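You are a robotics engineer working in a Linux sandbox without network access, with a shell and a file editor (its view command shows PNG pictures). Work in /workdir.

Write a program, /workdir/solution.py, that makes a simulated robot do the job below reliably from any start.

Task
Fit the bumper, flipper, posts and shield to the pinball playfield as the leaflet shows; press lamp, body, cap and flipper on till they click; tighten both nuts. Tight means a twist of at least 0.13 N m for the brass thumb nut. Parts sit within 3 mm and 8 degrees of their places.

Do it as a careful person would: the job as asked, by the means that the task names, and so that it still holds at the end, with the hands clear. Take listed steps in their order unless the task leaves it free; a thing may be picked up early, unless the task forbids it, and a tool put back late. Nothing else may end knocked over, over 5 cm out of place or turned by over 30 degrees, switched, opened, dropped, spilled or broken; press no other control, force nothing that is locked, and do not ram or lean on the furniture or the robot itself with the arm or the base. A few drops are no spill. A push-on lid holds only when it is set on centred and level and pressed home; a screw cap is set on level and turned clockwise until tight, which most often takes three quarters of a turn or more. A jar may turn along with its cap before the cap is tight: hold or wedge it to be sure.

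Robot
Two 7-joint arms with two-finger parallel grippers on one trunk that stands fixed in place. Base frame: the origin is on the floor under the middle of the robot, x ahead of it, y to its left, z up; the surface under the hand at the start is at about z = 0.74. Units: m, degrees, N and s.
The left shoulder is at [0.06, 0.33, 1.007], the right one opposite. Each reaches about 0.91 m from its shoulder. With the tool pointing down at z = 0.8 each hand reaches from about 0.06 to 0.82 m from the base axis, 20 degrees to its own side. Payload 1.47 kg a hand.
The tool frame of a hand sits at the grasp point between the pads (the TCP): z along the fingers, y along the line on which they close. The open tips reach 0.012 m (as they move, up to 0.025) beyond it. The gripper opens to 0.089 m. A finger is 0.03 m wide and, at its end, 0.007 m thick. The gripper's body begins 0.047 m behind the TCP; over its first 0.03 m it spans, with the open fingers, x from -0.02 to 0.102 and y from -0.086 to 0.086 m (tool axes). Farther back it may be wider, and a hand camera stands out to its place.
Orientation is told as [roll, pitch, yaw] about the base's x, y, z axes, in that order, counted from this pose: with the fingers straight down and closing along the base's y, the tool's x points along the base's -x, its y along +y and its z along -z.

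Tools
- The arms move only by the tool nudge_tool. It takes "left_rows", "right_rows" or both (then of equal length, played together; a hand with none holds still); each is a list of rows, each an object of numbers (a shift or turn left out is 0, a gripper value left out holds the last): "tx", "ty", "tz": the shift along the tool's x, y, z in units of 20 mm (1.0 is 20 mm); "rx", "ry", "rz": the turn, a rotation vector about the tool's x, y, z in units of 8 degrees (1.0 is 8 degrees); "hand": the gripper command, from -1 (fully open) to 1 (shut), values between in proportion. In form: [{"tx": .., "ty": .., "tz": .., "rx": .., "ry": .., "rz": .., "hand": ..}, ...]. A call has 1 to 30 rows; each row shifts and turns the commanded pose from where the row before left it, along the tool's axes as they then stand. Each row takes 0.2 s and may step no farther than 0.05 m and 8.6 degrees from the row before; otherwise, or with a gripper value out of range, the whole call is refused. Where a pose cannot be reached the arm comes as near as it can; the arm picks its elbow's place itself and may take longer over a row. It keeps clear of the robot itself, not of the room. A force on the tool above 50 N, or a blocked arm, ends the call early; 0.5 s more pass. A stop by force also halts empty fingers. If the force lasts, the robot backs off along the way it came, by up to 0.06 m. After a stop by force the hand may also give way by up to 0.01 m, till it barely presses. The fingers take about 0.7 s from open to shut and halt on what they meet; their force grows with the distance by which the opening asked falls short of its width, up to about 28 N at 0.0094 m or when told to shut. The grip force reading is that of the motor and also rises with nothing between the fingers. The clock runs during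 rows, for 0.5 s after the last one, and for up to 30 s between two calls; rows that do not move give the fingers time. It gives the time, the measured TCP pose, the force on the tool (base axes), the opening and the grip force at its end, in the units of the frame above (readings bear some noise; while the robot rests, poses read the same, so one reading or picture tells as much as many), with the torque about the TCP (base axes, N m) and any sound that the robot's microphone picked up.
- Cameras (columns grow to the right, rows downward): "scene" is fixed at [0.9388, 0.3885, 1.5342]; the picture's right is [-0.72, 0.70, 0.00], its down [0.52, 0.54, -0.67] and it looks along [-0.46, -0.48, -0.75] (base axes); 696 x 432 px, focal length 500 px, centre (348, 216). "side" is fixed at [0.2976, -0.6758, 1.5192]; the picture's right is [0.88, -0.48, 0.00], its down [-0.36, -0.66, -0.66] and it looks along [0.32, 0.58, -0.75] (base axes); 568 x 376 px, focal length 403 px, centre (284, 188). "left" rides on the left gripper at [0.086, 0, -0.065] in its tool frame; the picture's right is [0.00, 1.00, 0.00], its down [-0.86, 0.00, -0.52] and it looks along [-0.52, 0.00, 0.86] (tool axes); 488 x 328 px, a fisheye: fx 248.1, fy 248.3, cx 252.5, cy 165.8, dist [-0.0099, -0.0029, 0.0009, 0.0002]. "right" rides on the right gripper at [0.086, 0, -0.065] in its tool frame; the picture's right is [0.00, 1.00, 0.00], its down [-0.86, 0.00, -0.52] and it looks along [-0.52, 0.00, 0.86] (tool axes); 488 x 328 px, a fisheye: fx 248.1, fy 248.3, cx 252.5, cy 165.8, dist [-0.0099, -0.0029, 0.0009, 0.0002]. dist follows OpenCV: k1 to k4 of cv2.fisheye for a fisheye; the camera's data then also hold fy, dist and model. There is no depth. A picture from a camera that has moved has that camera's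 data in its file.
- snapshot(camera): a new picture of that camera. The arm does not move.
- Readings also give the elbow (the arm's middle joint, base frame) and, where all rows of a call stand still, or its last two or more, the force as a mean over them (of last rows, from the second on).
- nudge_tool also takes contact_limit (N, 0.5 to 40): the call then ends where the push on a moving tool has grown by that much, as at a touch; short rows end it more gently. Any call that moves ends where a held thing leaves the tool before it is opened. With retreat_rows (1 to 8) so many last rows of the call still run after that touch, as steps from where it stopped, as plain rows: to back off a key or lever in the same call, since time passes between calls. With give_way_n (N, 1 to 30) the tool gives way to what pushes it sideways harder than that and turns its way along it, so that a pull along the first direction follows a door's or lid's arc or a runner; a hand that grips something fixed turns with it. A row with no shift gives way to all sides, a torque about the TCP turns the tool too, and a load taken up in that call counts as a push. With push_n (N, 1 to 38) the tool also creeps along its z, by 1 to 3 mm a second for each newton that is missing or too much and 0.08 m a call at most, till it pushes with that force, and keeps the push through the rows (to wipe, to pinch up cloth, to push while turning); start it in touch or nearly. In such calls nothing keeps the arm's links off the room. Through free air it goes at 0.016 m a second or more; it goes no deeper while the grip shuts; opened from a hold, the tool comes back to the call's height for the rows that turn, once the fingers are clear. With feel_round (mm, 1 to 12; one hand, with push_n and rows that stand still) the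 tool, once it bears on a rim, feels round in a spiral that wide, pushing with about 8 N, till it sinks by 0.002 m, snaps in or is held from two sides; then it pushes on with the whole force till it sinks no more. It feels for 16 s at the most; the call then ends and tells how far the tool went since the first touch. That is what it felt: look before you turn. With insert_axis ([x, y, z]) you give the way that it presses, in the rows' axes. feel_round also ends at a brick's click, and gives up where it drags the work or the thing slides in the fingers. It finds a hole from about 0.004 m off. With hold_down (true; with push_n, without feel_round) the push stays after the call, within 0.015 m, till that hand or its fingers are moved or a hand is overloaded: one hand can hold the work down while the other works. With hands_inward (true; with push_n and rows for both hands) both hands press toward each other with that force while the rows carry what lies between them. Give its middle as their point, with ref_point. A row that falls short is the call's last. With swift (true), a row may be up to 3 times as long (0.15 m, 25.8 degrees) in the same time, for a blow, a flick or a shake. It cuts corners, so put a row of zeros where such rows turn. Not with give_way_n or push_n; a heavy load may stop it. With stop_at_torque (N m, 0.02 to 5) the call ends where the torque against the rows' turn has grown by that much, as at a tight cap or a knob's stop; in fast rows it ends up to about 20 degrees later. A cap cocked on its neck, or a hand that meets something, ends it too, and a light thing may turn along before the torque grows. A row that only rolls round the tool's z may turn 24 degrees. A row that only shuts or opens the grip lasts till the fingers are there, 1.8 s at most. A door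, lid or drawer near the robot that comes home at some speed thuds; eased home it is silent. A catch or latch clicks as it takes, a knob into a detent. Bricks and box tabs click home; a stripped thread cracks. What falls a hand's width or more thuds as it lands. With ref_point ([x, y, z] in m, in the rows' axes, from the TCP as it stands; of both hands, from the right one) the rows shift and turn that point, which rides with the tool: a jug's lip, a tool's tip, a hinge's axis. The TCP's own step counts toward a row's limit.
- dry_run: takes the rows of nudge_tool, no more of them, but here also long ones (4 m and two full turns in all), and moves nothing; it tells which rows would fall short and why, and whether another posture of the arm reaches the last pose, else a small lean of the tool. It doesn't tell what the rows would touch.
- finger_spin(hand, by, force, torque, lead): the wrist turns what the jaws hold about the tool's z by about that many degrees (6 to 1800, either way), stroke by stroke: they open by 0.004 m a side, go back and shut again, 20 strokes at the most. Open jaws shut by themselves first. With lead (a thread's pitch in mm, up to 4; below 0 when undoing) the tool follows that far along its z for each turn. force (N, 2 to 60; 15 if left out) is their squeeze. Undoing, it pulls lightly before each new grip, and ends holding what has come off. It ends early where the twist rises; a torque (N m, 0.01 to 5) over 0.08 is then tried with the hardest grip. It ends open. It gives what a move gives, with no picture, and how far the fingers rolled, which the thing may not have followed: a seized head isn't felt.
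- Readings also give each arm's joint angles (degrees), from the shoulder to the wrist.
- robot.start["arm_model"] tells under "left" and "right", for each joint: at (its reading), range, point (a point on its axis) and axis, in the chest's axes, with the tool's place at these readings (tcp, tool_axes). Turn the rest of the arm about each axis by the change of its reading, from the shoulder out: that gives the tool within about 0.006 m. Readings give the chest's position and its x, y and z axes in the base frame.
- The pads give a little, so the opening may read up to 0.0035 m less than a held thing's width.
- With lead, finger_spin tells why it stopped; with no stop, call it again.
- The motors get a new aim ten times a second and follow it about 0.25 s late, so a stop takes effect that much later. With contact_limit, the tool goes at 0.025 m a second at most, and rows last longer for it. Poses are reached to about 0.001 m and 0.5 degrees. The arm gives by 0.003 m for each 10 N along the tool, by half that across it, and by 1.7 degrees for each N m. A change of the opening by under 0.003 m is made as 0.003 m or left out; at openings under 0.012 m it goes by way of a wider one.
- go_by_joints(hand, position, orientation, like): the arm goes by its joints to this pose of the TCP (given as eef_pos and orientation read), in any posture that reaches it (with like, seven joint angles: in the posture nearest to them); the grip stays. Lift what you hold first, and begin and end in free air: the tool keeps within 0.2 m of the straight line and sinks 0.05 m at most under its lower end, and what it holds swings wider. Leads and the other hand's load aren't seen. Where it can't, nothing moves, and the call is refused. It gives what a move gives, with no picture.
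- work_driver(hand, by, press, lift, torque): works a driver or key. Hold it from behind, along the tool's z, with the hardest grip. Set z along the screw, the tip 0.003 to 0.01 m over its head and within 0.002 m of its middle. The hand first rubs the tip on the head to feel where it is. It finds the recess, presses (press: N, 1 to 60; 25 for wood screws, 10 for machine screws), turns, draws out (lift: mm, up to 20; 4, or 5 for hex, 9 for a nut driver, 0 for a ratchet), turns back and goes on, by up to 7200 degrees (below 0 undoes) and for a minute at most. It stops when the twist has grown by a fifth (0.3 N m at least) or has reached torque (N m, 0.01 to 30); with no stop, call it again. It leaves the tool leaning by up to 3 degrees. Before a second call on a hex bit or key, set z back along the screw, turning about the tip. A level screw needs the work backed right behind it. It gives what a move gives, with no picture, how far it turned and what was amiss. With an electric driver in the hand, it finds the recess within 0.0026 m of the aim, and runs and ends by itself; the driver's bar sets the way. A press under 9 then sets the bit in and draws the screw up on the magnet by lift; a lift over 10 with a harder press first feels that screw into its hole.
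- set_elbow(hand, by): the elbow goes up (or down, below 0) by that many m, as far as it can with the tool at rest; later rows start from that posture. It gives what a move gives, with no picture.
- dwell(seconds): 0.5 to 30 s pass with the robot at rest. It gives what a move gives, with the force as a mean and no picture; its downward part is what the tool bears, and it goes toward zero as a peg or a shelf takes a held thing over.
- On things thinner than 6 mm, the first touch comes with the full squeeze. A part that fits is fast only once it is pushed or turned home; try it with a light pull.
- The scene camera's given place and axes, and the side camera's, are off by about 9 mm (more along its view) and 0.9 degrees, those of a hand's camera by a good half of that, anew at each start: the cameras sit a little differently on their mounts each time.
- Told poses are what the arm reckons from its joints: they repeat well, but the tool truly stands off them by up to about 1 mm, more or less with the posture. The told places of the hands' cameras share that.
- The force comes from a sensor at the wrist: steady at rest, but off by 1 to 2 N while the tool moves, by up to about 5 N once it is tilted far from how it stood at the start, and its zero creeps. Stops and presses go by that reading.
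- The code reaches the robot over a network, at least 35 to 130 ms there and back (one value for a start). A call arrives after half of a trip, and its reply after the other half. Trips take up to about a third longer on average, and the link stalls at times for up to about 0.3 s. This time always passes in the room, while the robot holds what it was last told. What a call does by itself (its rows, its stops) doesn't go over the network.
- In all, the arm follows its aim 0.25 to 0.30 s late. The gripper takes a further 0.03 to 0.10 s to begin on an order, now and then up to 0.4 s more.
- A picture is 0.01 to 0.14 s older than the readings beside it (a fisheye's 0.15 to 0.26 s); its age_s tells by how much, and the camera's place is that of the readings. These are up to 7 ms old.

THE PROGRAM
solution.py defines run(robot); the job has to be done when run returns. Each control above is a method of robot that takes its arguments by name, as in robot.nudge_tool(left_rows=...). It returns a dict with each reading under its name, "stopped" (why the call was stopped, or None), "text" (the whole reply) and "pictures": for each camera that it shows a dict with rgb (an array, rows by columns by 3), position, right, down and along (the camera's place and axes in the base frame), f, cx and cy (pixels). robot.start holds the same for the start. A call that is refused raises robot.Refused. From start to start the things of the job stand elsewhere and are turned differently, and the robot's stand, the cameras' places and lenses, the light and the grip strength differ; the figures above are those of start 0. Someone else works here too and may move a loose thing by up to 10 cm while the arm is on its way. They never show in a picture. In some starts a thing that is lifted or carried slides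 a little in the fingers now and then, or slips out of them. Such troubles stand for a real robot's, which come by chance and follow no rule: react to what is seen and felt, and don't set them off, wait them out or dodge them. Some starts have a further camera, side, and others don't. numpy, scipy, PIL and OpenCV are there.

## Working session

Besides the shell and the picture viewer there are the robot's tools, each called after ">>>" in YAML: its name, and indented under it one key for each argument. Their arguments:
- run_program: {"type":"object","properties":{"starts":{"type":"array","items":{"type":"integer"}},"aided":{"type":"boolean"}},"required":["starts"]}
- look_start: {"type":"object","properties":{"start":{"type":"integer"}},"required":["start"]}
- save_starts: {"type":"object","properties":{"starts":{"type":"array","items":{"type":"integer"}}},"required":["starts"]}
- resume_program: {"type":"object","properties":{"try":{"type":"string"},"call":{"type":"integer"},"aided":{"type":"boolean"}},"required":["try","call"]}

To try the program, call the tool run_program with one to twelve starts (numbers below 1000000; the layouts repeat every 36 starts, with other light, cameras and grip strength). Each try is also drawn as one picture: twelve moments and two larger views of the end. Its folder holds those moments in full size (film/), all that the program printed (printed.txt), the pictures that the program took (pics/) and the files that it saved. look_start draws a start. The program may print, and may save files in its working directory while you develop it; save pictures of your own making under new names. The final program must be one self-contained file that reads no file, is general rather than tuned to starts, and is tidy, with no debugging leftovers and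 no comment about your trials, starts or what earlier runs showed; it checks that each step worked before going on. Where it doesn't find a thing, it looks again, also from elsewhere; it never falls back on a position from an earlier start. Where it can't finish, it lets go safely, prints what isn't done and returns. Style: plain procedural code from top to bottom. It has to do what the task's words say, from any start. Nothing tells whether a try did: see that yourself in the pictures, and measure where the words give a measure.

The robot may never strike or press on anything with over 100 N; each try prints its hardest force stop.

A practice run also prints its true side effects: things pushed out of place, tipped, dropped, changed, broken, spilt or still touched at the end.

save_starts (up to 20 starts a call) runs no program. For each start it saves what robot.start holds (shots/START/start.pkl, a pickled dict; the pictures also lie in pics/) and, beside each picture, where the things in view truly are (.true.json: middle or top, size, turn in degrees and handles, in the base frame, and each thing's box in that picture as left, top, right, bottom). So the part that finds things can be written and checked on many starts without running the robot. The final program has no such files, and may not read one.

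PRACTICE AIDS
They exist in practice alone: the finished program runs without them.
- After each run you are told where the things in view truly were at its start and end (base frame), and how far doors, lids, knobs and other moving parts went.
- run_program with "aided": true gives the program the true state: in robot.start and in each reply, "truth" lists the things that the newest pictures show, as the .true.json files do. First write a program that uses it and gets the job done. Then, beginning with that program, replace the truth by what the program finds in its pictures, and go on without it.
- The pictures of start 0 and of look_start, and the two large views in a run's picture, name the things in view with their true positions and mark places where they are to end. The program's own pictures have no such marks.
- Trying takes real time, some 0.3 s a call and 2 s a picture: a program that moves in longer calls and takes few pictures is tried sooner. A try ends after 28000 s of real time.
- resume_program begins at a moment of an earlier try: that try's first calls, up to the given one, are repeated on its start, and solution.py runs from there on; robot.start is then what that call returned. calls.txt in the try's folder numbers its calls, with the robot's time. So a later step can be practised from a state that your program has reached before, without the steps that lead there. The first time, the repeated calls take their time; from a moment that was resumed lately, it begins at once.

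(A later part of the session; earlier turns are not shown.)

```bash
cd /workdir && cat src/f_find.py src/g_room.py
```

```text
# ---------------------------------------------------------------- colours

# Ranges of hue, saturation and brightness; a paint may have two.
PAINTS = {
    "wood": [(24, 40, 0.17, 0.56, 70, 300)],
    "yellow": [(41, 66, 0.15, 2, 60, 300)],
    "amber": [(23, 37, 0.56, 2, 110, 300)],
    "orange": [(14, 30, 0.56, 2, 90, 300), (14, 25.5, 0.15, 2, 140, 300)],
    "brass": [(30, 64, 0.56, 2, 30, 300), (39, 64, 0.15, 2, 60, 300)],
    "red": [(-20, 13, 0.25, 2, 40, 300)],
    "green": [(95, 175, 0.2, 2, 20, 300)],
    "blue": [(200, 245, 0.15, 2, 40, 300)],
    "white": [(-99, 400, -1, 0.2, 70, 300)],
    "dark": [(-99, 400, -1, 2, -20, 110)],
}


def paint_map(view, paint):
    """How well each pixel matches a paint, from 0 to 1; steel is what is paler than the wood round it."""
    if paint not in view.paints:
        hue, saturation, brightness = cv2.split(cv2.cvtColor(cv2.GaussianBlur(view.rgb, (0, 0), 0.8), cv2.COLOR_RGB2HSV))
        if paint == "steel":
            match = within(saturation / wood_level(view, saturation), -1, 0.68, 0.25)
            match = cv2.morphologyEx(match, cv2.MORPH_TOPHAT, np.ones((45, 45)))
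        else:
            hue = (hue + 60) % 360 - 60
            match = np.max([within(hue, *limits[:2], 3) * within(saturation, *limits[2:4], 0.08)
                            * within(brightness, *limits[4:], 20) for limits in PAINTS[paint]], 0)
        view.paints[paint] = np.uint8(255 * match)
    return view.paints[paint] / np.float32(255)


def within(values, low, high, softness):
    return np.clip(np.minimum(values - low, high - values) / softness + 0.5, 0, 1)


def wood_level(view, values):
    """What an image's values are on the bare table round each pixel."""
    wood = paint_map(view, "wood") + 1e-4

    def spread(image):
        small = cv2.resize(image, None, fx=0.125, fy=0.125, interpolation=cv2.INTER_AREA)
        return cv2.resize(cv2.GaussianBlur(small, (0, 0), 4), image.shape[::-1]) + 0.02 * image.mean()

    return spread(values * wood) / spread(wood) + 1e-3


def against_wood(view):
    """The logarithm of each pixel's colour over that of the bare table round it."""
    return np.dstack([np.log(channel / wood_level(view, channel)) for channel in cv2.split(view.rgb + 8)])


def paint_share(view, shape, pose):
    """The share of a placed shape's visible surface that shows its own paint."""
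    eye = apply(inverse(pose), view.pose[:3, 3])
    areas = (np.cross(shape.widths, shape.lengths) * unit(eye - shape.centres)).sum(1)
    facets = np.flatnonzero(areas[:len(shape.paints)] > 0)[::3]
    facets = facets[~hidden(shape, shape.centres[facets], eye)]
    pixels = project(view, apply(pose, shape.centres[facets]))
    matches = sum(sample(paint_map(view, paint), pixels) * (shape.paints[facets] == paint) for paint in set(shape.paints))
    return matches @ areas[facets] / (areas[facets].sum() + 1e-12)


# ---------------------------------------------------------------- the table as a map

MAP_STEP = 0.003


def block(pose, half, radius=0.0):
    """An obstacle: a box round the pose, widened in its x and y by a radius."""
    return SimpleNamespace(pose=pose, half=np.array(half, float), radius=radius)


def to_cells(points):
    return (np.asarray(points)[..., :2] - WORK_LOW) / MAP_STEP


def shadow(view, points, z):
    """The map cells at a height that lie behind the hull of some points in a view."""
    eye = view.pose[:3, 3]
    cast = eye + (points - eye) * ((eye[2] - z) / np.maximum(eye[2] - points[:, 2:], 0.01))
    return cv2.convexHull(np.int32(to_cells(cast).round()))


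def mosaic(job, views, images, height=0.0, screens=None):
    """The views' images of the table blended onto a level map, and where it is seen well enough.

    What the screens cover is left out.
    """
    grid = plane_grid(WORK_LOW, WORK_HIGH, MAP_STEP, TABLE_Z + height)
    screens = screens_of(job) + [part_points(part) for part in job.parts] if screens is None else screens
    total, weights = 0.0, 1e-9
    for view, image in zip(views, images):
        pixels = project(view, grid)
        rays = view.pose[:3, 3] - grid
        weight = np.float32((sample(view.clear, pixels) > 0.99) * (0.3 * rays[..., 2] / (rays ** 2).sum(-1)) ** 3)
        weight *= sample(job.table, to_cells(grid - rays * height / rays[..., 2:]))
        for points in screens:
            cv2.fillConvexPoly(weight, shadow(view, points, TABLE_Z + height), 0)
        weight = cv2.erode(weight, np.ones((3, 3)))
        total = total + sample(np.atleast_3d(image), pixels) * weight[..., None]
        weights = weights + weight
    seen = weights > 0.005
    return np.squeeze(total * (seen / weights)[..., None]), seen


def peaks(values, spacing, count, least):
    """The places of a map's highest peaks."""
    values, found = values.copy(), []
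    while len(found) < count and values.max() > least:
        cell = cv2.minMaxLoc(values)[3]
        found.append(WORK_LOW + np.array(cell) * MAP_STEP)
        cv2.circle(values, cell, int(spacing / MAP_STEP), 0, -1)
    return found


def find_leaflets(job, views):
    """The poses of the leaflets' lower edges, with x leading away from the robot."""
    paper, _ = mosaic(job, views, (paint_map(view, "white") - paint_map(view, "wood") for view in views))
    half = int(0.26 / MAP_STEP) * MAP_STEP
    cells = plane_grid((-half, -half), (half + MAP_STEP / 2,) * 2, MAP_STEP)
    yaws, scores = np.arange(-40, 41, 2), []
    for yaw in yaws:
        x, y, _ = np.moveaxis(apply(turn("z", -yaw), cells), -1, 0)
        inside, beside = abs(y) < 0.21, abs(abs(y) - 0.225) < 0.015
        strips = ((abs(x - 0.008) < 0.008) & inside, (abs(x + 0.008) < 0.008) & inside, (abs(x - 0.01) < 0.01) & beside)
        kernel = sum(share * strip / strip.sum() for share, strip in zip((0.5, -0.4, -0.1), strips))
        scores.append(cv2.filter2D(paper, -1, kernel, borderType=cv2.BORDER_CONSTANT))
    best_yaw = yaws[np.argmax(scores, 0)]
    leaflets = []
    for place in peaks(np.max(scores, 0), 0.4, 3, 0.4):
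        pose = upright(*place, TABLE_Z, sample(np.float32(best_yaw), to_cells(place)))
        near = [view for y in (-0.21, 0.21) for view in best_views(views, apply(pose, (0, y, 0)), 0.04, 3)]
        poses = [pose @ turn("z", yaw) @ LEAFLET_SLOPE for yaw in np.arange(-5, 5.1, 0.5)]
        leaflets.append(search_shape(near, LEAFLET, poses, 0.018, 0.0015)[0][1] @ inverse(LEAFLET_SLOPE))
    return leaflets


def screens_of(job):
    """The corners of the playfield's plate, of its two rails and of the leaflets."""
    x, y = BOARD_HALF + 0.002
    boxes = [((-x, -y, -0.013), (x, y, 0))] + [((end * x, -y, -BOARD_TOP), (end * (x - 0.016), y, 0)) for end in (-1, 1)]
    wedge = [(x, y, z) for y in (-0.213, 0.213) for x, z in ((-0.004, 0), (0.135, 0.267), (0.195, 0))]
    return [apply(job.board, box_points(*box, 1)) for box in boxes] + [apply(leaflet, wedge) for leaflet in job.leaflets]


def off_board(board, points):
    """How far points lie outside the playfield's outline; below zero inside it."""
    return (abs(apply(inverse(board), points)[..., :2]) - BOARD_HALF).max(-1)


def find_table(job, views):
    """The map cells of the table top round the playfield."""
    wood, _ = mosaic(job, views, (paint_map(view, "wood") for view in views))
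    wood = cv2.morphologyEx(np.uint8(wood > 0.3), cv2.MORPH_OPEN, np.ones((7, 7)))
    outline = max(cv2.findContours(wood, cv2.RETR_EXTERNAL, cv2.CHAIN_APPROX_SIMPLE)[0], key=cv2.contourArea)
    table = cv2.fillConvexPoly(0 * wood, cv2.convexHull(outline), 1)
    x, y, _ = np.moveaxis(plane_grid(WORK_LOW, WORK_HIGH, MAP_STEP), -1, 0)
    return table * (abs(y - job.board[1, 3]) < PATCH_HALF) * (x < 1.0)


# ---------------------------------------------------------------- finding the parts

def part_kind(count, paint, middle, size, tilts, fallen, period, least):
    """How a part is found.

    Its paint shows over a size round its middle. It is laid out at one of the tilts and may fall to the others.
    It looks the same after a turn by the period (0: round), and a sight scores at least so much.
    """
    return SimpleNamespace(count=count, paint=paint, middle=np.array(middle) * MM, size=size * MM,
                           tilts=tilts, fallen=fallen, period=period, least=least)


KINDS = {
    "cap": part_kind(1, "red", (0, 0, 16), 56, (0,), (180,), 0, 0.4),
    "skirt": part_kind(1, "yellow", (0, 0, 7), 54, (0,), (180, 131), 0, 0.4),
    "shield": part_kind(1, "orange", (0, 0, 3), 56, (0,), (180,), 360, 0.4),
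    "body": part_kind(1, "steel", (0, 0, 24), 48, (0,), (55, 90, 180), 0, 0.4),
    "flipper": part_kind(1, "steel", (22, 0, 20), 30, (0,), (90, -90, 180), 360, 0.4),
    "post": part_kind(3, "green", (0, 0, 15), 17, (0,), (90, 180), 0, 0.2),
    "nut": part_kind(2, "brass", (0, 0, 10), 20, (0,), (90, 180), 0, 0.3),
    "lamp": part_kind(1, "amber", (0, 0, 17), 14, (90,), (), 0, 0.2),
    "ring": part_kind(1, "steel", (0, 0, 42), 56, (57, 36, 0), (180,), 180, 0.2),
    "spring": part_kind(1, "steel", (0, 0, 5), 22, (0,), (90,), 0, 0.2),
}
REST_HEIGHT = 0.018


def resting(name, place, yaw, tilt, height=0.0):
    """The pose of a part that lies with its middle over a place, on something of that height."""
    pose = turn("z", yaw) @ turn("x", tilt)
    middle = apply(pose, KINDS[name].middle)
    return shift(*place[:2] - middle[:2], TABLE_Z + height - apply(pose, SHAPES[name].points)[:, 2].min()) @ pose


def rest_poses(name, place, tilts, height, step=15):
    kind = KINDS[name]
    return [resting(name, place, yaw, tilt, height) for tilt in tilts
            for yaw in range(0, 360 if tilt % 180 else max(kind.period, 1), step)]


def best_views(views, point, radius, count, screens=()):
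    """The views that show a spot best."""
    rim = point + lifted(arc((0, 0), radius, 12)[0])

    def worth(view):
        ray = view.pose[:3, 3] - point
        shown = sample(view.clear, project(view, rim))
        for points in screens:
            hull = shadow(view, points, point[2])
            shown = shown * [cv2.pointPolygonTest(hull, tuple(cell), False) < 0 for cell in to_cells(rim)]
        return shown.mean() ** 4 * max(ray[2], 0) ** 0.5 / np.linalg.norm(ray) ** 1.5

    ranked = sorted(((worth(view), view) for view in views), key=lambda item: -item[0])
    return [view for value, view in ranked[:count] if value >= 0.4 * ranked[0][0]]


def likeness(views, name, pose):
    """How much the views look like a part at a pose, from its edges and its paint."""
    shape = SHAPES[name]
    weight = 0.3 if name == "ring" else 0.8
    return np.mean([edge_scores(view, shape, pose)[0] * (1 - weight * (1 - paint_share(view, shape, pose)))
                    for view in views])


def sight(views, name, poses, span, step, leaning=False):
    """The best fit of a resting part near some poses, as (likeness, pose); if asked, it may lean on something."""
    shape, fits = SHAPES[name], []
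    for _, pose in search_shape(views[:2], shape, poses, span, step)[:4]:
        spin = 10 if KINDS[name].period or abs(pose[2, 2]) < 0.9 else 0.1
        about = upright(*apply(pose, KINDS[name].middle), heading(pose[:, 0]))
        _, pose = fit_shape(views, shape, pose, (4, 4, 0.1, 2 if name == "ring" else 0.1, 0.1, spin), about)
        fits.append((likeness(views, name, pose), pose))
    for score, pose in sorted(fits, key=lambda fit: -fit[0])[:2 * leaning]:
        for size in (1.0, 0.5) * int(0.04 < score < 0.65):
            about = upright(*apply(pose, KINDS[name].middle), heading(pose[:, 0]))
            changes = itertools.product((0,), (0,), (-3, 0, 3, 6, 9), (-10, 0, 10), (-10, 0, 10), (0,))
            leans = [about @ twist(size * np.array(change)) @ inverse(about) @ pose for change in changes]
            pose = search_shape(views, shape, leans, 0.006 * size, 0.001)[0][1]
            _, pose = fit_shape(views, shape, pose, (3, 3, 3, 6, 6, 6), about)
            fits.append((likeness(views, name, pose) - 0.07, pose))
    score, pose = max(fits, key=lambda fit: fit[0])
    if KINDS[name].period == 0 and abs(pose[2, 2]) < 0.99:
        pose = pose @ turn("z", heading(pose[2, :2]) - 90)
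    return score, pose


def part_points(part):
    return apply(part.pose, SHAPES[part.name].points)


def find_kind(job, views, name, height, astray):
    """Sights of a kind of part that lies at a height over the table; one that is astray may lie any way up."""
    kind = KINDS[name]
    thin = name == "ring"
    level = apply(resting(name, np.zeros(2), 0, kind.tilts[0], height), kind.middle)[2]
    screens = screens_of(job)[3 * (height == BOARD_TOP):]
    paint, _ = mosaic(job, views, (paint_map(view, kind.paint) for view in views), level - TABLE_Z,
                      screens + [part_points(part) for part in job.parts])
    if height == BOARD_TOP:
        paint *= off_board(job.board, plane_grid(WORK_LOW, WORK_HIGH, MAP_STEP)) < 0
    paint = cv2.morphologyEx(paint, cv2.MORPH_TOPHAT, np.ones((7 if thin else int(kind.size / MAP_STEP) + 3,) * 2))
    width = 0.35 * kind.size / MAP_STEP
    blobs = cv2.GaussianBlur(paint, (0, 0), width) - 0.8 * cv2.GaussianBlur(paint, (0, 0), 2.2 * width)
    found = []
    for place in peaks(blobs, max(0.6 * kind.size, 0.025), kind.count + 7, max(0.005, 0.15 * blobs.max())):
        near = best_views(views, np.r_[place, level], 0.5 * kind.size, 3, screens)
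        span = 0.036 if thin else 0.002 + 0.35 * kind.size + 0.004 * astray
        poses = rest_poses(name, place, kind.tilts + kind.fallen * astray, height)
        found.append(sight(near, name, poses, span, min(0.002, span / 9), (astray or thin) and len(near) > 1))
        if sum(score > 0.5 for score, _ in found) >= missing(job, name) + 2 * (kind.count > 1):
            break
    return found


def middle_of(part):
    return apply(part.pose, KINDS[part.name].middle)


def overlapping(part, others):
    """Whether a part would share its place with one of the others."""
    points = part_points(part)[::5]
    return any((KDTree(part_points(other)).query(points)[0] < 0.004).mean() > 0.25 for other in others)


def find_parts(job, views, name, astray=False, caution=0.0):
    """Adds what the views show of the missing parts of a kind to the known ones; gives the doubtful places."""
    heights = {REST_HEIGHT * (name == "shield"), *(0.0, BOARD_TOP) * astray}
    sights = [found for height in heights for found in find_kind(job, views, name, height, astray)]
    doubtful = []
    for score, pose in sorted(sights, key=lambda found: -found[0]):
        part = SimpleNamespace(name=name, pose=pose)
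        if missing(job, name) and score > 0.07 and not overlapping(part, job.parts):
            (job.parts if score > KINDS[name].least + caution else doubtful).append(part)
            if len(doubtful) < 3: note("   doubt" if doubtful else "   found", name, round(score, 2), middle_of(part), round(tilt_of(pose))) #dev
    return [middle_of(part) for part in doubtful]


def missing(job, name):
    return KINDS[name].count - sum(part.name == name for part in job.parts)


def find_clutter(job, views):
    """Points over whatever else lies on the table."""
    ratios, _ = mosaic(job, views, map(against_wood, views), 0.015)
    grid = plane_grid(WORK_LOW, WORK_HIGH, MAP_STEP, TABLE_Z + 0.019)
    odd = np.uint8((abs(ratios.mean(-1)) + 1.5 * np.ptp(ratios, axis=-1) > 0.27) & (off_board(job.board, grid) > 0.016))
    odd = cv2.morphologyEx(cv2.morphologyEx(odd, cv2.MORPH_CLOSE, np.ones((3, 3))), cv2.MORPH_OPEN, np.ones((4, 4)))
    for outline in cv2.findContours(odd, cv2.RETR_EXTERNAL, cv2.CHAIN_APPROX_SIMPLE)[0]:
        if min(cv2.minAreaRect(outline)[1]) * MAP_STEP < 0.06:
            mirrored = np.int32(np.round(2 * np.array(cv2.minEnclosingCircle(outline)[0]))) - outline
            cv2.fillConvexPoly(odd, cv2.convexHull(np.r_[outline, mirrored]), 1)
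    points = grid[odd > 0]
    for part in job.parts:
        points = points[KDTree(part_points(part)[:, :2]).query(points[:, :2])[0] > 0.003]
    for shield in (part for part in job.parts if part.name == "shield"):
        rest = shield.pose[:3, 3] + plane_grid((-0.014, -0.014), (0.015, 0.015), 2 * MM, -0.008).reshape(-1, 3)
        points = np.vstack([points[np.linalg.norm(points - shield.pose[:3, 3], axis=1) > 0.055], rest])
    return points


# ---------------------------------------------------------------- what stands in the way

MARGINS_MM = (1, 2, 4, 7, 12, 20)


def disc(radius):
    return cv2.getStructuringElement(cv2.MORPH_ELLIPSE, (2 * radius + 1,) * 2)


def make_relief(job, without=None):
    """Height maps of all that stands on the table, widened by each of the margins."""
    clouds = [part_points(part) for part in job.parts if part is not without]
    clouds += [apply(job.board, plane_grid(-BOARD_HALF, BOARD_HALF + MM, 2 * MM)), apply(job.board, PINS.points)]
    slope = plane_grid((-0.003, -0.2115), (0.2, 0.212), 3 * MM)
    slope[..., 2] = np.interp(slope[..., 0], (-0.003, 0.128), (0.002, 0.27))
    clouds += [apply(leaflet, slope) for leaflet in job.leaflets]
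    points = np.vstack([cloud.reshape(-1, 3) for cloud in clouds] + [job.clutter])
    size = np.int32(np.round((WORK_HIGH - WORK_LOW) / MM))
    heights = np.full(size[::-1], TABLE_Z, np.float32)
    cells = np.clip(np.int32(np.round((points[:, :2] - WORK_LOW) / MM)), 0, size - 1)
    np.maximum.at(heights, (cells[:, 1], cells[:, 0]), points[:, 2])
    x, y = (WORK_LOW[i] + MM * np.arange(size[i]) for i in (0, 1))
    heights[np.ix_(abs(y - job.board[1, 3]) > PATCH_HALF + 0.06, x > 0.4)] = 1.04
    relief = [cv2.morphologyEx(heights, cv2.MORPH_CLOSE, np.ones((5, 5)))]
    for step in np.diff((0,) + MARGINS_MM):
        relief.append(cv2.dilate(relief[-1], disc(step)))
    return relief[1:]


def margin(relief, points):
    """For each of some point sets the sideways room, in millimetres, by which it clears the relief."""
    points = np.float32(points)
    cells = np.clip(np.int32((points[..., :2] - WORK_LOW) / MM + 0.5), 0, np.array(relief[0].shape[::-1]) - 1)
    sets, near = np.nonzero(points[..., 2] < relief[-1][cells[..., 1], cells[..., 0]] + MM)
    room = np.full(len(points), MARGINS_MM[-1])
    for heights, narrower in reversed(list(zip(relief, (0,) + MARGINS_MM))):
        room[sets[points[sets, near, 2] < heights[cells[sets, near, 1], cells[sets, near, 0]] + MM]] = narrower
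    return room


@functools.cache
def hand_points(*openings, spare=0.005):
    """Points on the fingers at some openings and, with room to spare, on the hand and its wrist."""
    points = [box_points(*box, step) for opening in openings
              for box, step in zip(hand_boxes(opening), 2 * (0.004, 0.007, 0.01, 0.015))]
    points += [box_points(low - spare, high + spare, 0.016) for low, high in hand_boxes(0)[8:]]
    return np.vstack(points + [box_points((-0.05, -0.06, -0.3), (0.05, 0.06, -0.19), 0.025)])


def forearm_points(arm, joints):
    """Points on the forearm for a stack of joint angles."""
    places = forward(arm, joints)[1]
    spine = np.linspace(places[:, 3], places[:, 4], 9, axis=1)
    return (spine[:, :, None] + 0.06 * unit(box_points((-1, -1, -1), (1, 1, 0), 1.1))).reshape(len(joints), -1, 3)


# ---------------------------------------------------------------- travelling

CARRY_Z = 0.925
HIGH_Z = 1.09


def park_pose(arm):
    return tool_pose((0.27, 0.56 * arm.side, HIGH_Z), 45 * arm.side)


def is_parked(arm):
    return np.linalg.norm(arm.aim[:3, 3] - park_pose(arm)[:3, 3]) < 0.02


def drawn_in(arm, joints):
    """The same bearing and roll, with the hand high and near the shoulder."""
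    posture = solve_joints(arm, tool_pose((*arm.shoulder[:2] + (0.36, 0), HIGH_Z), 0)[None])[0][0]
    posture[0] = -arm.side * heading(forward(arm, joints[None])[1][0, 4] - arm.shoulder)
    posture[6] = joints[6]
    return posture


def route_is_clear(arm, relief, points, route):
    """Whether joint moves through these postures keep at least as clear as their ends are."""
    joints = np.vstack([np.linspace(a, b, int(abs(b - a)[:6].max() / 1.5 + abs(b - a)[6] / 10) + 2)
                        for a, b in zip(route, route[1:])])
    room = margin(relief, np.hstack([apply(forward(arm, joints)[0], points), forearm_points(arm, joints)]) - 0.012 * UP)
    return room.min() >= min(room[0], room[-1]) and (room[3:-3] > 0).all()


def travel(job, arm, pose, relief):
    """Takes the hand through free air to a pose, once the other hand is out of the way."""
    other = job.arms[HANDS[arm.name == "left"]]
    if not is_parked(other) and not np.allclose(pose, park_pose(arm)):
        travel(job, other, park_pose(other), relief)
    (goal,), (reached,) = solve_joints(arm, pose[None])
    if not reached:
        return False
    now = reading(job, arm, "joint angles")
    points = hand_points(round(gap_now(job, arm), 3))
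    if arm.held is not None:
        points = np.vstack([points, apply(arm.held.in_hand, SHAPES[arm.held.name].points[::5])])
    first, second = drawn_in(arm, now), drawn_in(arm, goal)
    clear = (stops for stops in ([], [second], [first]) if route_is_clear(arm, relief, points, [now, *stops, goal]))
    for stops in itertools.chain(clear, [[first, second]]):
        if all(swing(job, arm, forward(arm, stop[None])[0][0], stop) for stop in stops) and swing(job, arm, pose, goal):
            return True
    return False


def raised(poses):
    """Tool poses lifted straight up to where hand and load pass over the work."""
    poses = poses.copy()
    poses[..., 2, 3] = np.maximum(poses[..., 2, 3] + 0.05, CARRY_Z)
    return poses
```

```bash
cd /workdir && cat src/h_plan.py src/i_look.py
```

```text
# ---------------------------------------------------------------- choosing how to hold a part

def grip(point, width, depth, azimuths=(90, 270), floor=1.5, cost=0.0, tilts=(0, 180), rough=False):
    """Where the pads take a part that rests within a range of tilts, in its own frame and in millimetres.

    The tips reach a depth past the point and stay above the floor; the camera faces one of the azimuths.
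    A rough grip is only good for fetching the part out into the open.
    """
    return SimpleNamespace(point=np.array(point) * MM, width=width * MM, depth=depth * MM, azimuths=azimuths,
                           floor=floor * MM, cost=cost, tilts=tilts, rough=rough)


def shield_grip(corner):
    """From a corner of the shield to the side across from it."""
    first, second = np.delete(HOLES_MM, corner, 0)
    along = unit(second - first)
    across = first + along * ((HOLES_MM[corner] - first) @ along) - HOLES_MM[corner]
    return grip((*HOLES_MM[corner] + across / 2, 4), np.linalg.norm(across) + 19.4, 8.5,
                (heading(along), heading(-along)), floor=-12)


GRIPS = {
    "spring": [grip((0, 0, 5.5), 21.4, 4)],
    "skirt": [grip((0, 0, 14.5), 25.6, 5, floor=9.5, tilts=(0, 20)), grip((0, 0, 0.5), 54, 6, tilts=(100, 180))],
    "ring": [grip((0, 0, 42.5), 74, 7, tilts=(0, 150)), grip((0, 0, 42.5), 56, 7, (0, 180, 30, -30, 150, 210), tilts=(0, 10)),
             grip((0, 0, 22), 71, 8, tilts=(150, 180)),
             *(grip((0, y, 41.2), 5, 6, (0, 180), tilts=(25, 100), rough=True) for y in (24, -24)),
             *(grip((x, 0, 20), 4.4, 5, rough=True) for x in (33, -33))],
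    "lamp": [grip((0, 0, 16.5), 12.8, 5), grip((0, 0, 13), 26, 5, (0, 180), rough=True)],
    "body": [grip((0, 0, 25), 48, 6)],
    "cap": [grip((0, 0, 11), 55.7, 5)],
    "flipper": [grip((0, 0, 10), 24.1, 6, (0, 180)), grip((26, 0, 10), 77, 6, cost=1.5),
                *(grip((x, 0, 13), 25 - 0.19 * x, 6, (0, 180), rough=True) for x in (8, 28))],
    "post": [grip((0, 0, 14), 15, 7), grip((0, 0, 20.5), 13, 3.5, floor=16.5, cost=2, tilts=(0, 10))],
    "shield": [shield_grip(corner) for corner in range(3)],
    "nut": [grip((0, 0, 9), 19.3, 5, tilts=(0, 150)), grip((0, 0, 6.5), 19.3, 5, tilts=(150, 180))],
}
TILTS = (0, 10, -10, 20, -20, 28.5, -28.5, 36, -36, 45, 57, 64)
TOPPLING_TILT = 68


def tilt_of(pose):
    return np.degrees(np.arccos(np.clip(pose[2, 2], -1, 1)))


def fingers_fit(points, opening):
    """Whether the fingers stay clear of some points in the tool frame."""
    boxes = hand_boxes(opening)[[0, 1, 4, 5], :, None]
    return not ((points > boxes[:, 0] - 2 * MM) & (points < boxes[:, 1] + 2 * MM)).all(-1).any()


def holds_at(part, spot, hand, rough):
    """The holds with the pads on a spot of a part and the hand turned a given way."""
    point, tip = apply(part.pose, spot.point), tip_reach(spot.width)
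    floor = max(TABLE_Z + 1.5 * MM, (tilt_of(part.pose) < 8) * (part.pose[2, 3] + spot.floor))
    lowest = 0.015 * abs(hand[2, 0]) + (spot.width / 2 + 0.014) * abs(hand[2, 1])
    options, taken, holds = [], [], []
    for aside in np.array((0, 4, -4, 8, -8, 10.5, -10.5, 12.5, -12.5)) * MM:
        tool = frame(point) @ hand @ shift(aside, 0, spot.depth - tip)
        tool[2, 3] += max(floor + lowest - apply(tool, (0, 0, tip))[2], 0)
        x, y, z = apply(inverse(tool), point)
        inset = min(0.015 - abs(x), tip - z)
        local = inverse(part.pose) @ tool @ shift(y=y)
        if inset > 1.5 * MM:
            cost = 0.004 / inset + abs(x) / 0.02 + (3 - tilt_of(hand) / 60) ** 2 + (0 if rough else 6 - tilt_of(local) / 30)
            options.append((spot.cost + cost, x, local))
    for cost, x, local in sorted(options, key=lambda option: option[0]):
        if all(abs(x - other) > 6 * MM for other in taken):
            taken.append(x)
            for extra, play in enumerate((0.014, 0.007, 0.026)[:2 + rough]):
                opening = min(spot.width + play, FULL_OPENING)
                holds.append(SimpleNamespace(tool=local, point=spot.point, width=spot.width, opening=opening,
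                                             cost=cost + extra, rough=rough))
    return holds


def holds_of(part, rough=False):
    """The ways to hold a part as it lies, with the simplest first; each has the tool's pose in the part's frame."""
    holds = []
    standing = KINDS[part.name].period == 0 and abs(part.pose[2, 2]) > 0.99
    slants = (0, 15, -15, 30, -30, 45, -45) if rough and not standing else (0,)
    for spot in GRIPS[part.name]:
        if spot.rough > rough or not spot.tilts[0] <= tilt_of(part.pose) <= spot.tilts[1]:
            continue
        for azimuth, skew, roll, tilt in itertools.product(spot.azimuths[:1 if standing else None], slants, slants, TILTS):
            slant = np.hypot(skew, 1.3 * roll)
            if spot.width * np.sin(np.radians(slant)) < 0.02:
                hand = tool_pose((0, 0, 0), heading(part.pose[:, 0]) + azimuth + skew, tilt) @ turn("x", roll)
                for hold in holds_at(part, spot, hand, rough):
                    hold.cost += (slant / 25) ** 2
                    holds.append(hold)
    return sorted(holds, key=lambda hold: hold.cost)


def variants(name, pose, step=15):
    """The poses in which a part is just the same."""
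    step = KINDS[name].period or (step if abs(pose[2, 2]) > 0.99 else 180)
    return np.array([pose @ turn("z", yaw) for yaw in range(0, 360, step)])


def efforts(arm, relief, tools, points):
    """How hard it is for an arm to take each of some tool poses; endless where it lacks reach or room."""
    costs = np.full(len(tools), np.inf)
    wrists = tools[:, :3, 3] - 0.25 * tools[:, :3, 2] - arm.shoulder
    usable = np.flatnonzero(np.linalg.norm(wrists, axis=1) < 0.73)
    usable = usable[margin(relief, apply(tools[usable], points[::7])) > 0]
    if len(usable):
        outward = tools[usable]
        outward[:, :3, 3] += 0.008 * unit(wrists[usable] * (1, 1, 0))
        joints, reached = solve_joints(arm, np.concatenate([outward, raised(outward)]))
        reached = reached.reshape(2, -1).all(0)
        joints, usable = joints[:len(usable)][reached], usable[reached]
    if len(usable):
        room = margin(relief, np.hstack([apply(tools[usable], points), forearm_points(arm, joints)]))
        spare = np.minimum(joints - arm.limits[:, 0], arm.limits[:, 1] - joints).min(1)
        costs[usable] = np.where((room > 0) & (spare > 8), 4 / np.maximum(room, 1), np.inf)
        costs[usable] += (joints[:, 6] / 250) ** 2 + (joints[:, 4] / 90) ** 2 + (15 / spare) ** 2
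        costs[usable] += np.clip(2.5 - joints[:, 5] / 10, 0, 3)
    return costs


def easiest(job, relief, tools, opening, extra=0.0):
    """The arm and the tool pose that are the least effort, or (None, None)."""
    costs = np.array([efforts(arm, relief, tools, hand_points(opening)) + extra + 0.3 * is_parked(arm)
                      for arm in job.arms.values()])
    hand, best = np.unravel_index(costs.argmin(), costs.shape)
    return (job.arms[HANDS[hand]], tools[best]) if np.isfinite(costs.min()) else (None, None)


def failed_before(job, tools):
    """What it costs to try again tool poses like those that have failed."""
    return sum(5 * (np.linalg.norm((tools - miss) * (1, 1, 1, 12), axis=(1, 2)) < 0.6) for miss in job.misses)


def plan_move(job, relief, part, goals, limit=np.inf, sweep=0, rough=False):
    """The easiest way for one hand to take a part to one of some poses, or None.

    The goals may be a function of the hold. At the goal the hand must be free to go round by the sweep.
    """
    best = None
    starts = variants(part.name, part.pose, 5 if rough else 15) if abs(part.pose[2, 2]) > 0.99 else part.pose[None]
    for hold, arm in itertools.product(holds_of(part, rough), job.arms.values()):
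        if hold.cost + 0.5 > limit:
            break
        points = hand_points(hold.width, hold.opening, spare=0.001 if rough else 0.005)
        first = hold.cost + efforts(arm, relief, starts @ hold.tool, points) + failed_before(job, starts @ hold.tool)
        if min(first) + 0.25 >= limit or rough and not fingers_fit(apply(inverse(hold.tool), SHAPES[part.name].points), hold.opening):
            continue
        ends = goals(hold) if callable(goals) else goals
        second = maximum_filter1d(efforts(arm, relief, ends @ hold.tool, points), sweep // 15 + 1, mode="wrap")
        second += failed_before(job, ends @ hold.tool)
        if min(first) + min(second) < limit:
            limit = min(first) + min(second)
            best = SimpleNamespace(arm=arm, part=part, hold=hold, start=starts[np.argmin(first)], relief=relief,
                                   goal=ends[np.argmin(second)], cost=limit, direct=not callable(goals))
    return best


def free_spots(job, relief):
    """Places on the bare table with room round them, as near as may be to both arms."""
    grid = plane_grid(WORK_LOW, WORK_HIGH, MAP_STEP)[..., :2]
    bare = np.uint8((sample(relief[0], (grid - WORK_LOW) / MM) < TABLE_Z + MM) & (job.table > 0))
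    room = np.minimum(cv2.distanceTransform(bare, cv2.DIST_L2, 5) * MAP_STEP, 0.065)
    return peaks(np.float32(room * (1 - 0.6 * np.linalg.norm(grid - (0.42, 0), axis=-1))), 0.25, 3, 0.025)


def plan_set_down(job, relief, part, goals, limit, sweep):
    """The easiest way to lay a part elsewhere on the table so that it can be fitted from there, or None."""
    stages = []
    tilt = KINDS[part.name].tilts[0]
    for spot in free_spots(job, relief):
        for pose in rest_poses(part.name, spot, (tilt,), 0.0, 45):
            onward = plan_move(job, relief, SimpleNamespace(name=part.name, pose=pose), goals,
                               min([limit - 1.5] + [cost + 2 for cost, _ in stages]), sweep)
            stages += [(onward.cost, pose)] if onward else []
    best = None
    for cost, pose in sorted(stages, key=lambda stage: stage[0]):
        plan = plan_move(job, relief, part, variants(part.name, shift(z=MM) @ pose), limit - cost)
        if plan:
            best, plan.direct, limit = plan, False, cost + plan.cost
    return best


def laid_poses(part, spots, tilt, hold):
    """Poses on the table for a held part that is tipped round the line between the pads to a tilt."""
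    axis = (part.pose @ hold.tool)[:3, 1] * (tilt_of(part.pose) - tilt)
    pose = min((twist((0, 0, 0, *way * axis)) @ part.pose for way in (1, -1)), key=tilt_of)
    points = apply(pose, SHAPES[part.name].points)
    pose = shift(*-points[:, :2].mean(0), -points[:, 2].min()) @ pose
    return np.array([upright(*spot, TABLE_Z + MM, yaw) for spot in spots for yaw in range(0, 360, 30)]) @ pose


def plan_step(job, step, parts):
    """How to bring one of some loose parts to its seat.

    That is done directly if it can be, or else by way of the table, where a part is righted or brought within reach.
    """
    goals = variants(step.name, job.board @ step.seat @ shift(z=step.drop))
    choices = [(make_relief(job, part), part) for part in parts]
    ready = [(relief, part) for relief, part in choices if tilt_of(part.pose) < 110 and abs(part.pose[2, 0]) < 0.15]
    for sweep in (90, 30) if step.name == "nut" else (0,):
        plans = [plan_move(job, relief, part, goals, np.inf, sweep) for relief, part in ready
                 if tilt_of(part.pose) < KINDS[part.name].tilts[0] + 20]
        plan = min(filter(None, plans), key=lambda plan: plan.cost, default=None)
        for relief, part in ready:
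            plan = plan or plan_set_down(job, relief, part, goals, np.inf, sweep)
        if plan:
            return plan
    for (relief, part), rough in itertools.product(choices, (False, True)):
        tilt = tilt_of(part.pose) if rough else 90 if 90 in KINDS[part.name].fallen else TOPPLING_TILT
        if rough or tilt_of(part.pose) > 110:
            ends = functools.partial(laid_poses, part, free_spots(job, relief), tilt)
            plan = plan or plan_move(job, relief, part, ends, rough=rough)
    return plan


# ---------------------------------------------------------------- the leaflet's steps

def leaflet_step(name, at, seat, entry, yaw=0, drop=0.0, click=False):
    """A part's place on the playfield, with its heights in millimetres: seated, and on meeting its pin.

    It may be let go by the drop above its seat.
    """
    return SimpleNamespace(name=name, seat=upright(*np.array((*at, seat)) * MM, yaw), rise=(entry - seat) * MM,
                           drop=drop * MM, click=click, part=None, done=False)


def leaflet_steps():
    return [leaflet_step("spring", BUMPER_MM, 0, 33),
            leaflet_step("skirt", BUMPER_MM, 2.8, 33),
            leaflet_step("ring", BUMPER_MM, -14.3, 6),
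            leaflet_step("lamp", BUMPER_MM, 24.7, 33, drop=4.5, click=True),
            leaflet_step("body", BUMPER_MM, 21, 51, drop=1.3, click=True),
            leaflet_step("cap", BUMPER_MM, 46.2, 52, drop=1.3, click=True),
            leaflet_step("flipper", SHAFT_MM, 1.9, 17, yaw=210, drop=1.3, click=True),
            *(leaflet_step("post", stud, 0, 36) for stud in STUDS_MM),
            leaflet_step("shield", np.mean(STUDS_MM, 0), 24, 36),
            *(leaflet_step("nut", stud, 27, 36) for stud in STUDS_MM[1:])]


# ---------------------------------------------------------------- looking round

def find_board(job):
    """A first rough pose of the playfield, from the pictures at hand or else from over the table."""
    pictures = job.robot.start["pictures"]
    job.board, score = max((match_print(make_view(pictures[hand])) for hand in HANDS), key=lambda match: match[1])
    for arm, y in itertools.product(job.arms.values(), (0.1, 0.35)):
        pose = tool_pose((0.5, y * arm.side, HIGH_Z), 0, 31)
        if score < 0.35 and travel(job, arm, pose, make_relief(job)):
            job.board, score = max((job.board, score), match_print(look(job, arm)), key=lambda match: match[1])
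    note("board", score) #dev
    return score > 0.25


def calibrate(job, arm):
    """Finds where a hand's camera truly sits by viewing the print from several sides; gives the views."""
    centre = job.board[:3, 3]
    outward = unit((centre - arm.shoulder) * (1, 1, 0))
    relief = make_relief(job)
    views = []
    for tilts, spins, distance in (((5, 15, 25, 35), (-90, 0, 90), 0.13), ((35, 45, 55), (90, 0, -90), 0.15)):
        poses = np.array([tool_pose(centre, heading(outward), tilt) @ shift(z=-distance) for tilt in tilts])
        pose = poses[solve_joints(arm, frame(0.02 * outward) @ poses)[1].argmax()]
        views += [look(job, arm) for spin in spins if travel(job, arm, pose @ turn("z", spin), relief)]
    tracks = [locate_print(view, job.board) for view in views]
    good = [(view, track) for view, track in zip(views, tracks) if track.share > 0.4]
    if len(good) >= 3:
        arm.mount, board = fit_mount(*zip(*good))
        job.board = upright(*board[:3, 3], heading(board[:, 0]))
    note("calib", arm.name, len(good), untwist(arm.mount).round(1)) #dev
    return [mounted(view, arm.mount) for view in views]


def sweep_table(job, arm, aside=0.0):
    """Views of the table round the playfield, as far as it lies on an arm's side."""
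    relief = make_relief(job)
    lanes = [y for y in job.board[1, 3] + aside + np.array((-0.32, -0.11, 0.11, 0.32)) if y * arm.side > 0]
    poses = [tool_pose((0.42, y, 0.93), 0, 31) for y in lanes] + [tool_pose((0.66, y, 0.93), 0, 40) for y in lanes[::-1]]
    return [look(job, arm) for pose in poses if travel(job, arm, pose, relief)]


def survey(job):
    """Calibrates both cameras and maps the table with all that lies on it."""
    views = []
    for arm in job.arms.values():
        set_opening(job, arm, 0)
        views += calibrate(job, arm) + sweep_table(job, arm)
    for view in views: keep(job, "survey", view) #dev
    job.leaflets = find_leaflets(job, views)
    job.table = find_table(job, views)
    doubtful = {name: find_parts(job, views, name) for name in KINDS}
    for name, places in doubtful.items():
        look_closer(job, name, places)
    job.clutter = find_clutter(job, views)


def look_at(job, point, count=2):
    """Close views of a point from different sides."""
    relief = make_relief(job)
    angles = np.array(list(itertools.product(range(0, 360, 30), (5, 20, 35, 50))))
    tools = np.array([tool_pose(point, *pair) for pair in angles]) @ frame(-apply(CAMERA_IN_TOOL, (0, -0.04, 0.22)))
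    extra = angles[:, 1] / 40
    views = []
    for _ in range(count):
        arm, tool = easiest(job, relief, tools, 0.0, extra)
        if arm is not None and travel(job, arm, tool, relief):
            if gap_now(job, arm) > 0.002:
                set_opening(job, arm, 0)
            views.append(look(job, arm))
            keep(job, "close", views[-1]) #dev
            extra = extra + 3 * np.maximum(1 - abs(wrap(angles[:, 0] - heading(tool[:, 0]))) / 120, 0)
    return views


def look_closer(job, name, places):
    """Looks for the missing parts of a kind at some places, one after the other."""
    for place in places[:3]:
        views = look_at(job, place) if missing(job, name) else []
        if views:
            find_parts(job, views, name)


def find_again(job, name, places):
    """Looks for missing parts first where they may be and then all over the table."""
    look_closer(job, name, places)
    for aside in (0.0, -0.07):
        if missing(job, name):
            views = []
            for arm in job.arms.values():
                set_opening(job, arm, 0)
                views += sweep_table(job, arm, aside)
            for view in views: keep(job, "again", view) #dev
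            look_closer(job, name, find_parts(job, views, name))


def forget(job, part):
    job.parts = [other for other in job.parts if other is not part]


def follow_board(job, view):
    """Brings the playfield's pose up to date from a view."""
    reaches, slack = (8, 5, 3, 2), (4, 4, 0.3, 0.05, 0.05, 1.5)
    track = track_print(view, job.board, reaches, slack)
    for near in (job.board, None):
        if track.share < 0.4:
            track = max(track, track_print(view, match_print(view, near)[0], reaches, slack), key=lambda fit: fit.count)
    note("   board", track.count, round(track.share, 2), untwist(inverse(job.board) @ track.pose).round(1)) #dev
    seen = track.count > 25 and track.share > 0.3
    if seen:
        job.board = upright(*track.pose[:3, 3], heading(track.pose[:, 0]))
        for step in job.steps:
            if step.part is not None:
                step.part.pose = job.board @ step.seat
    return seen
```

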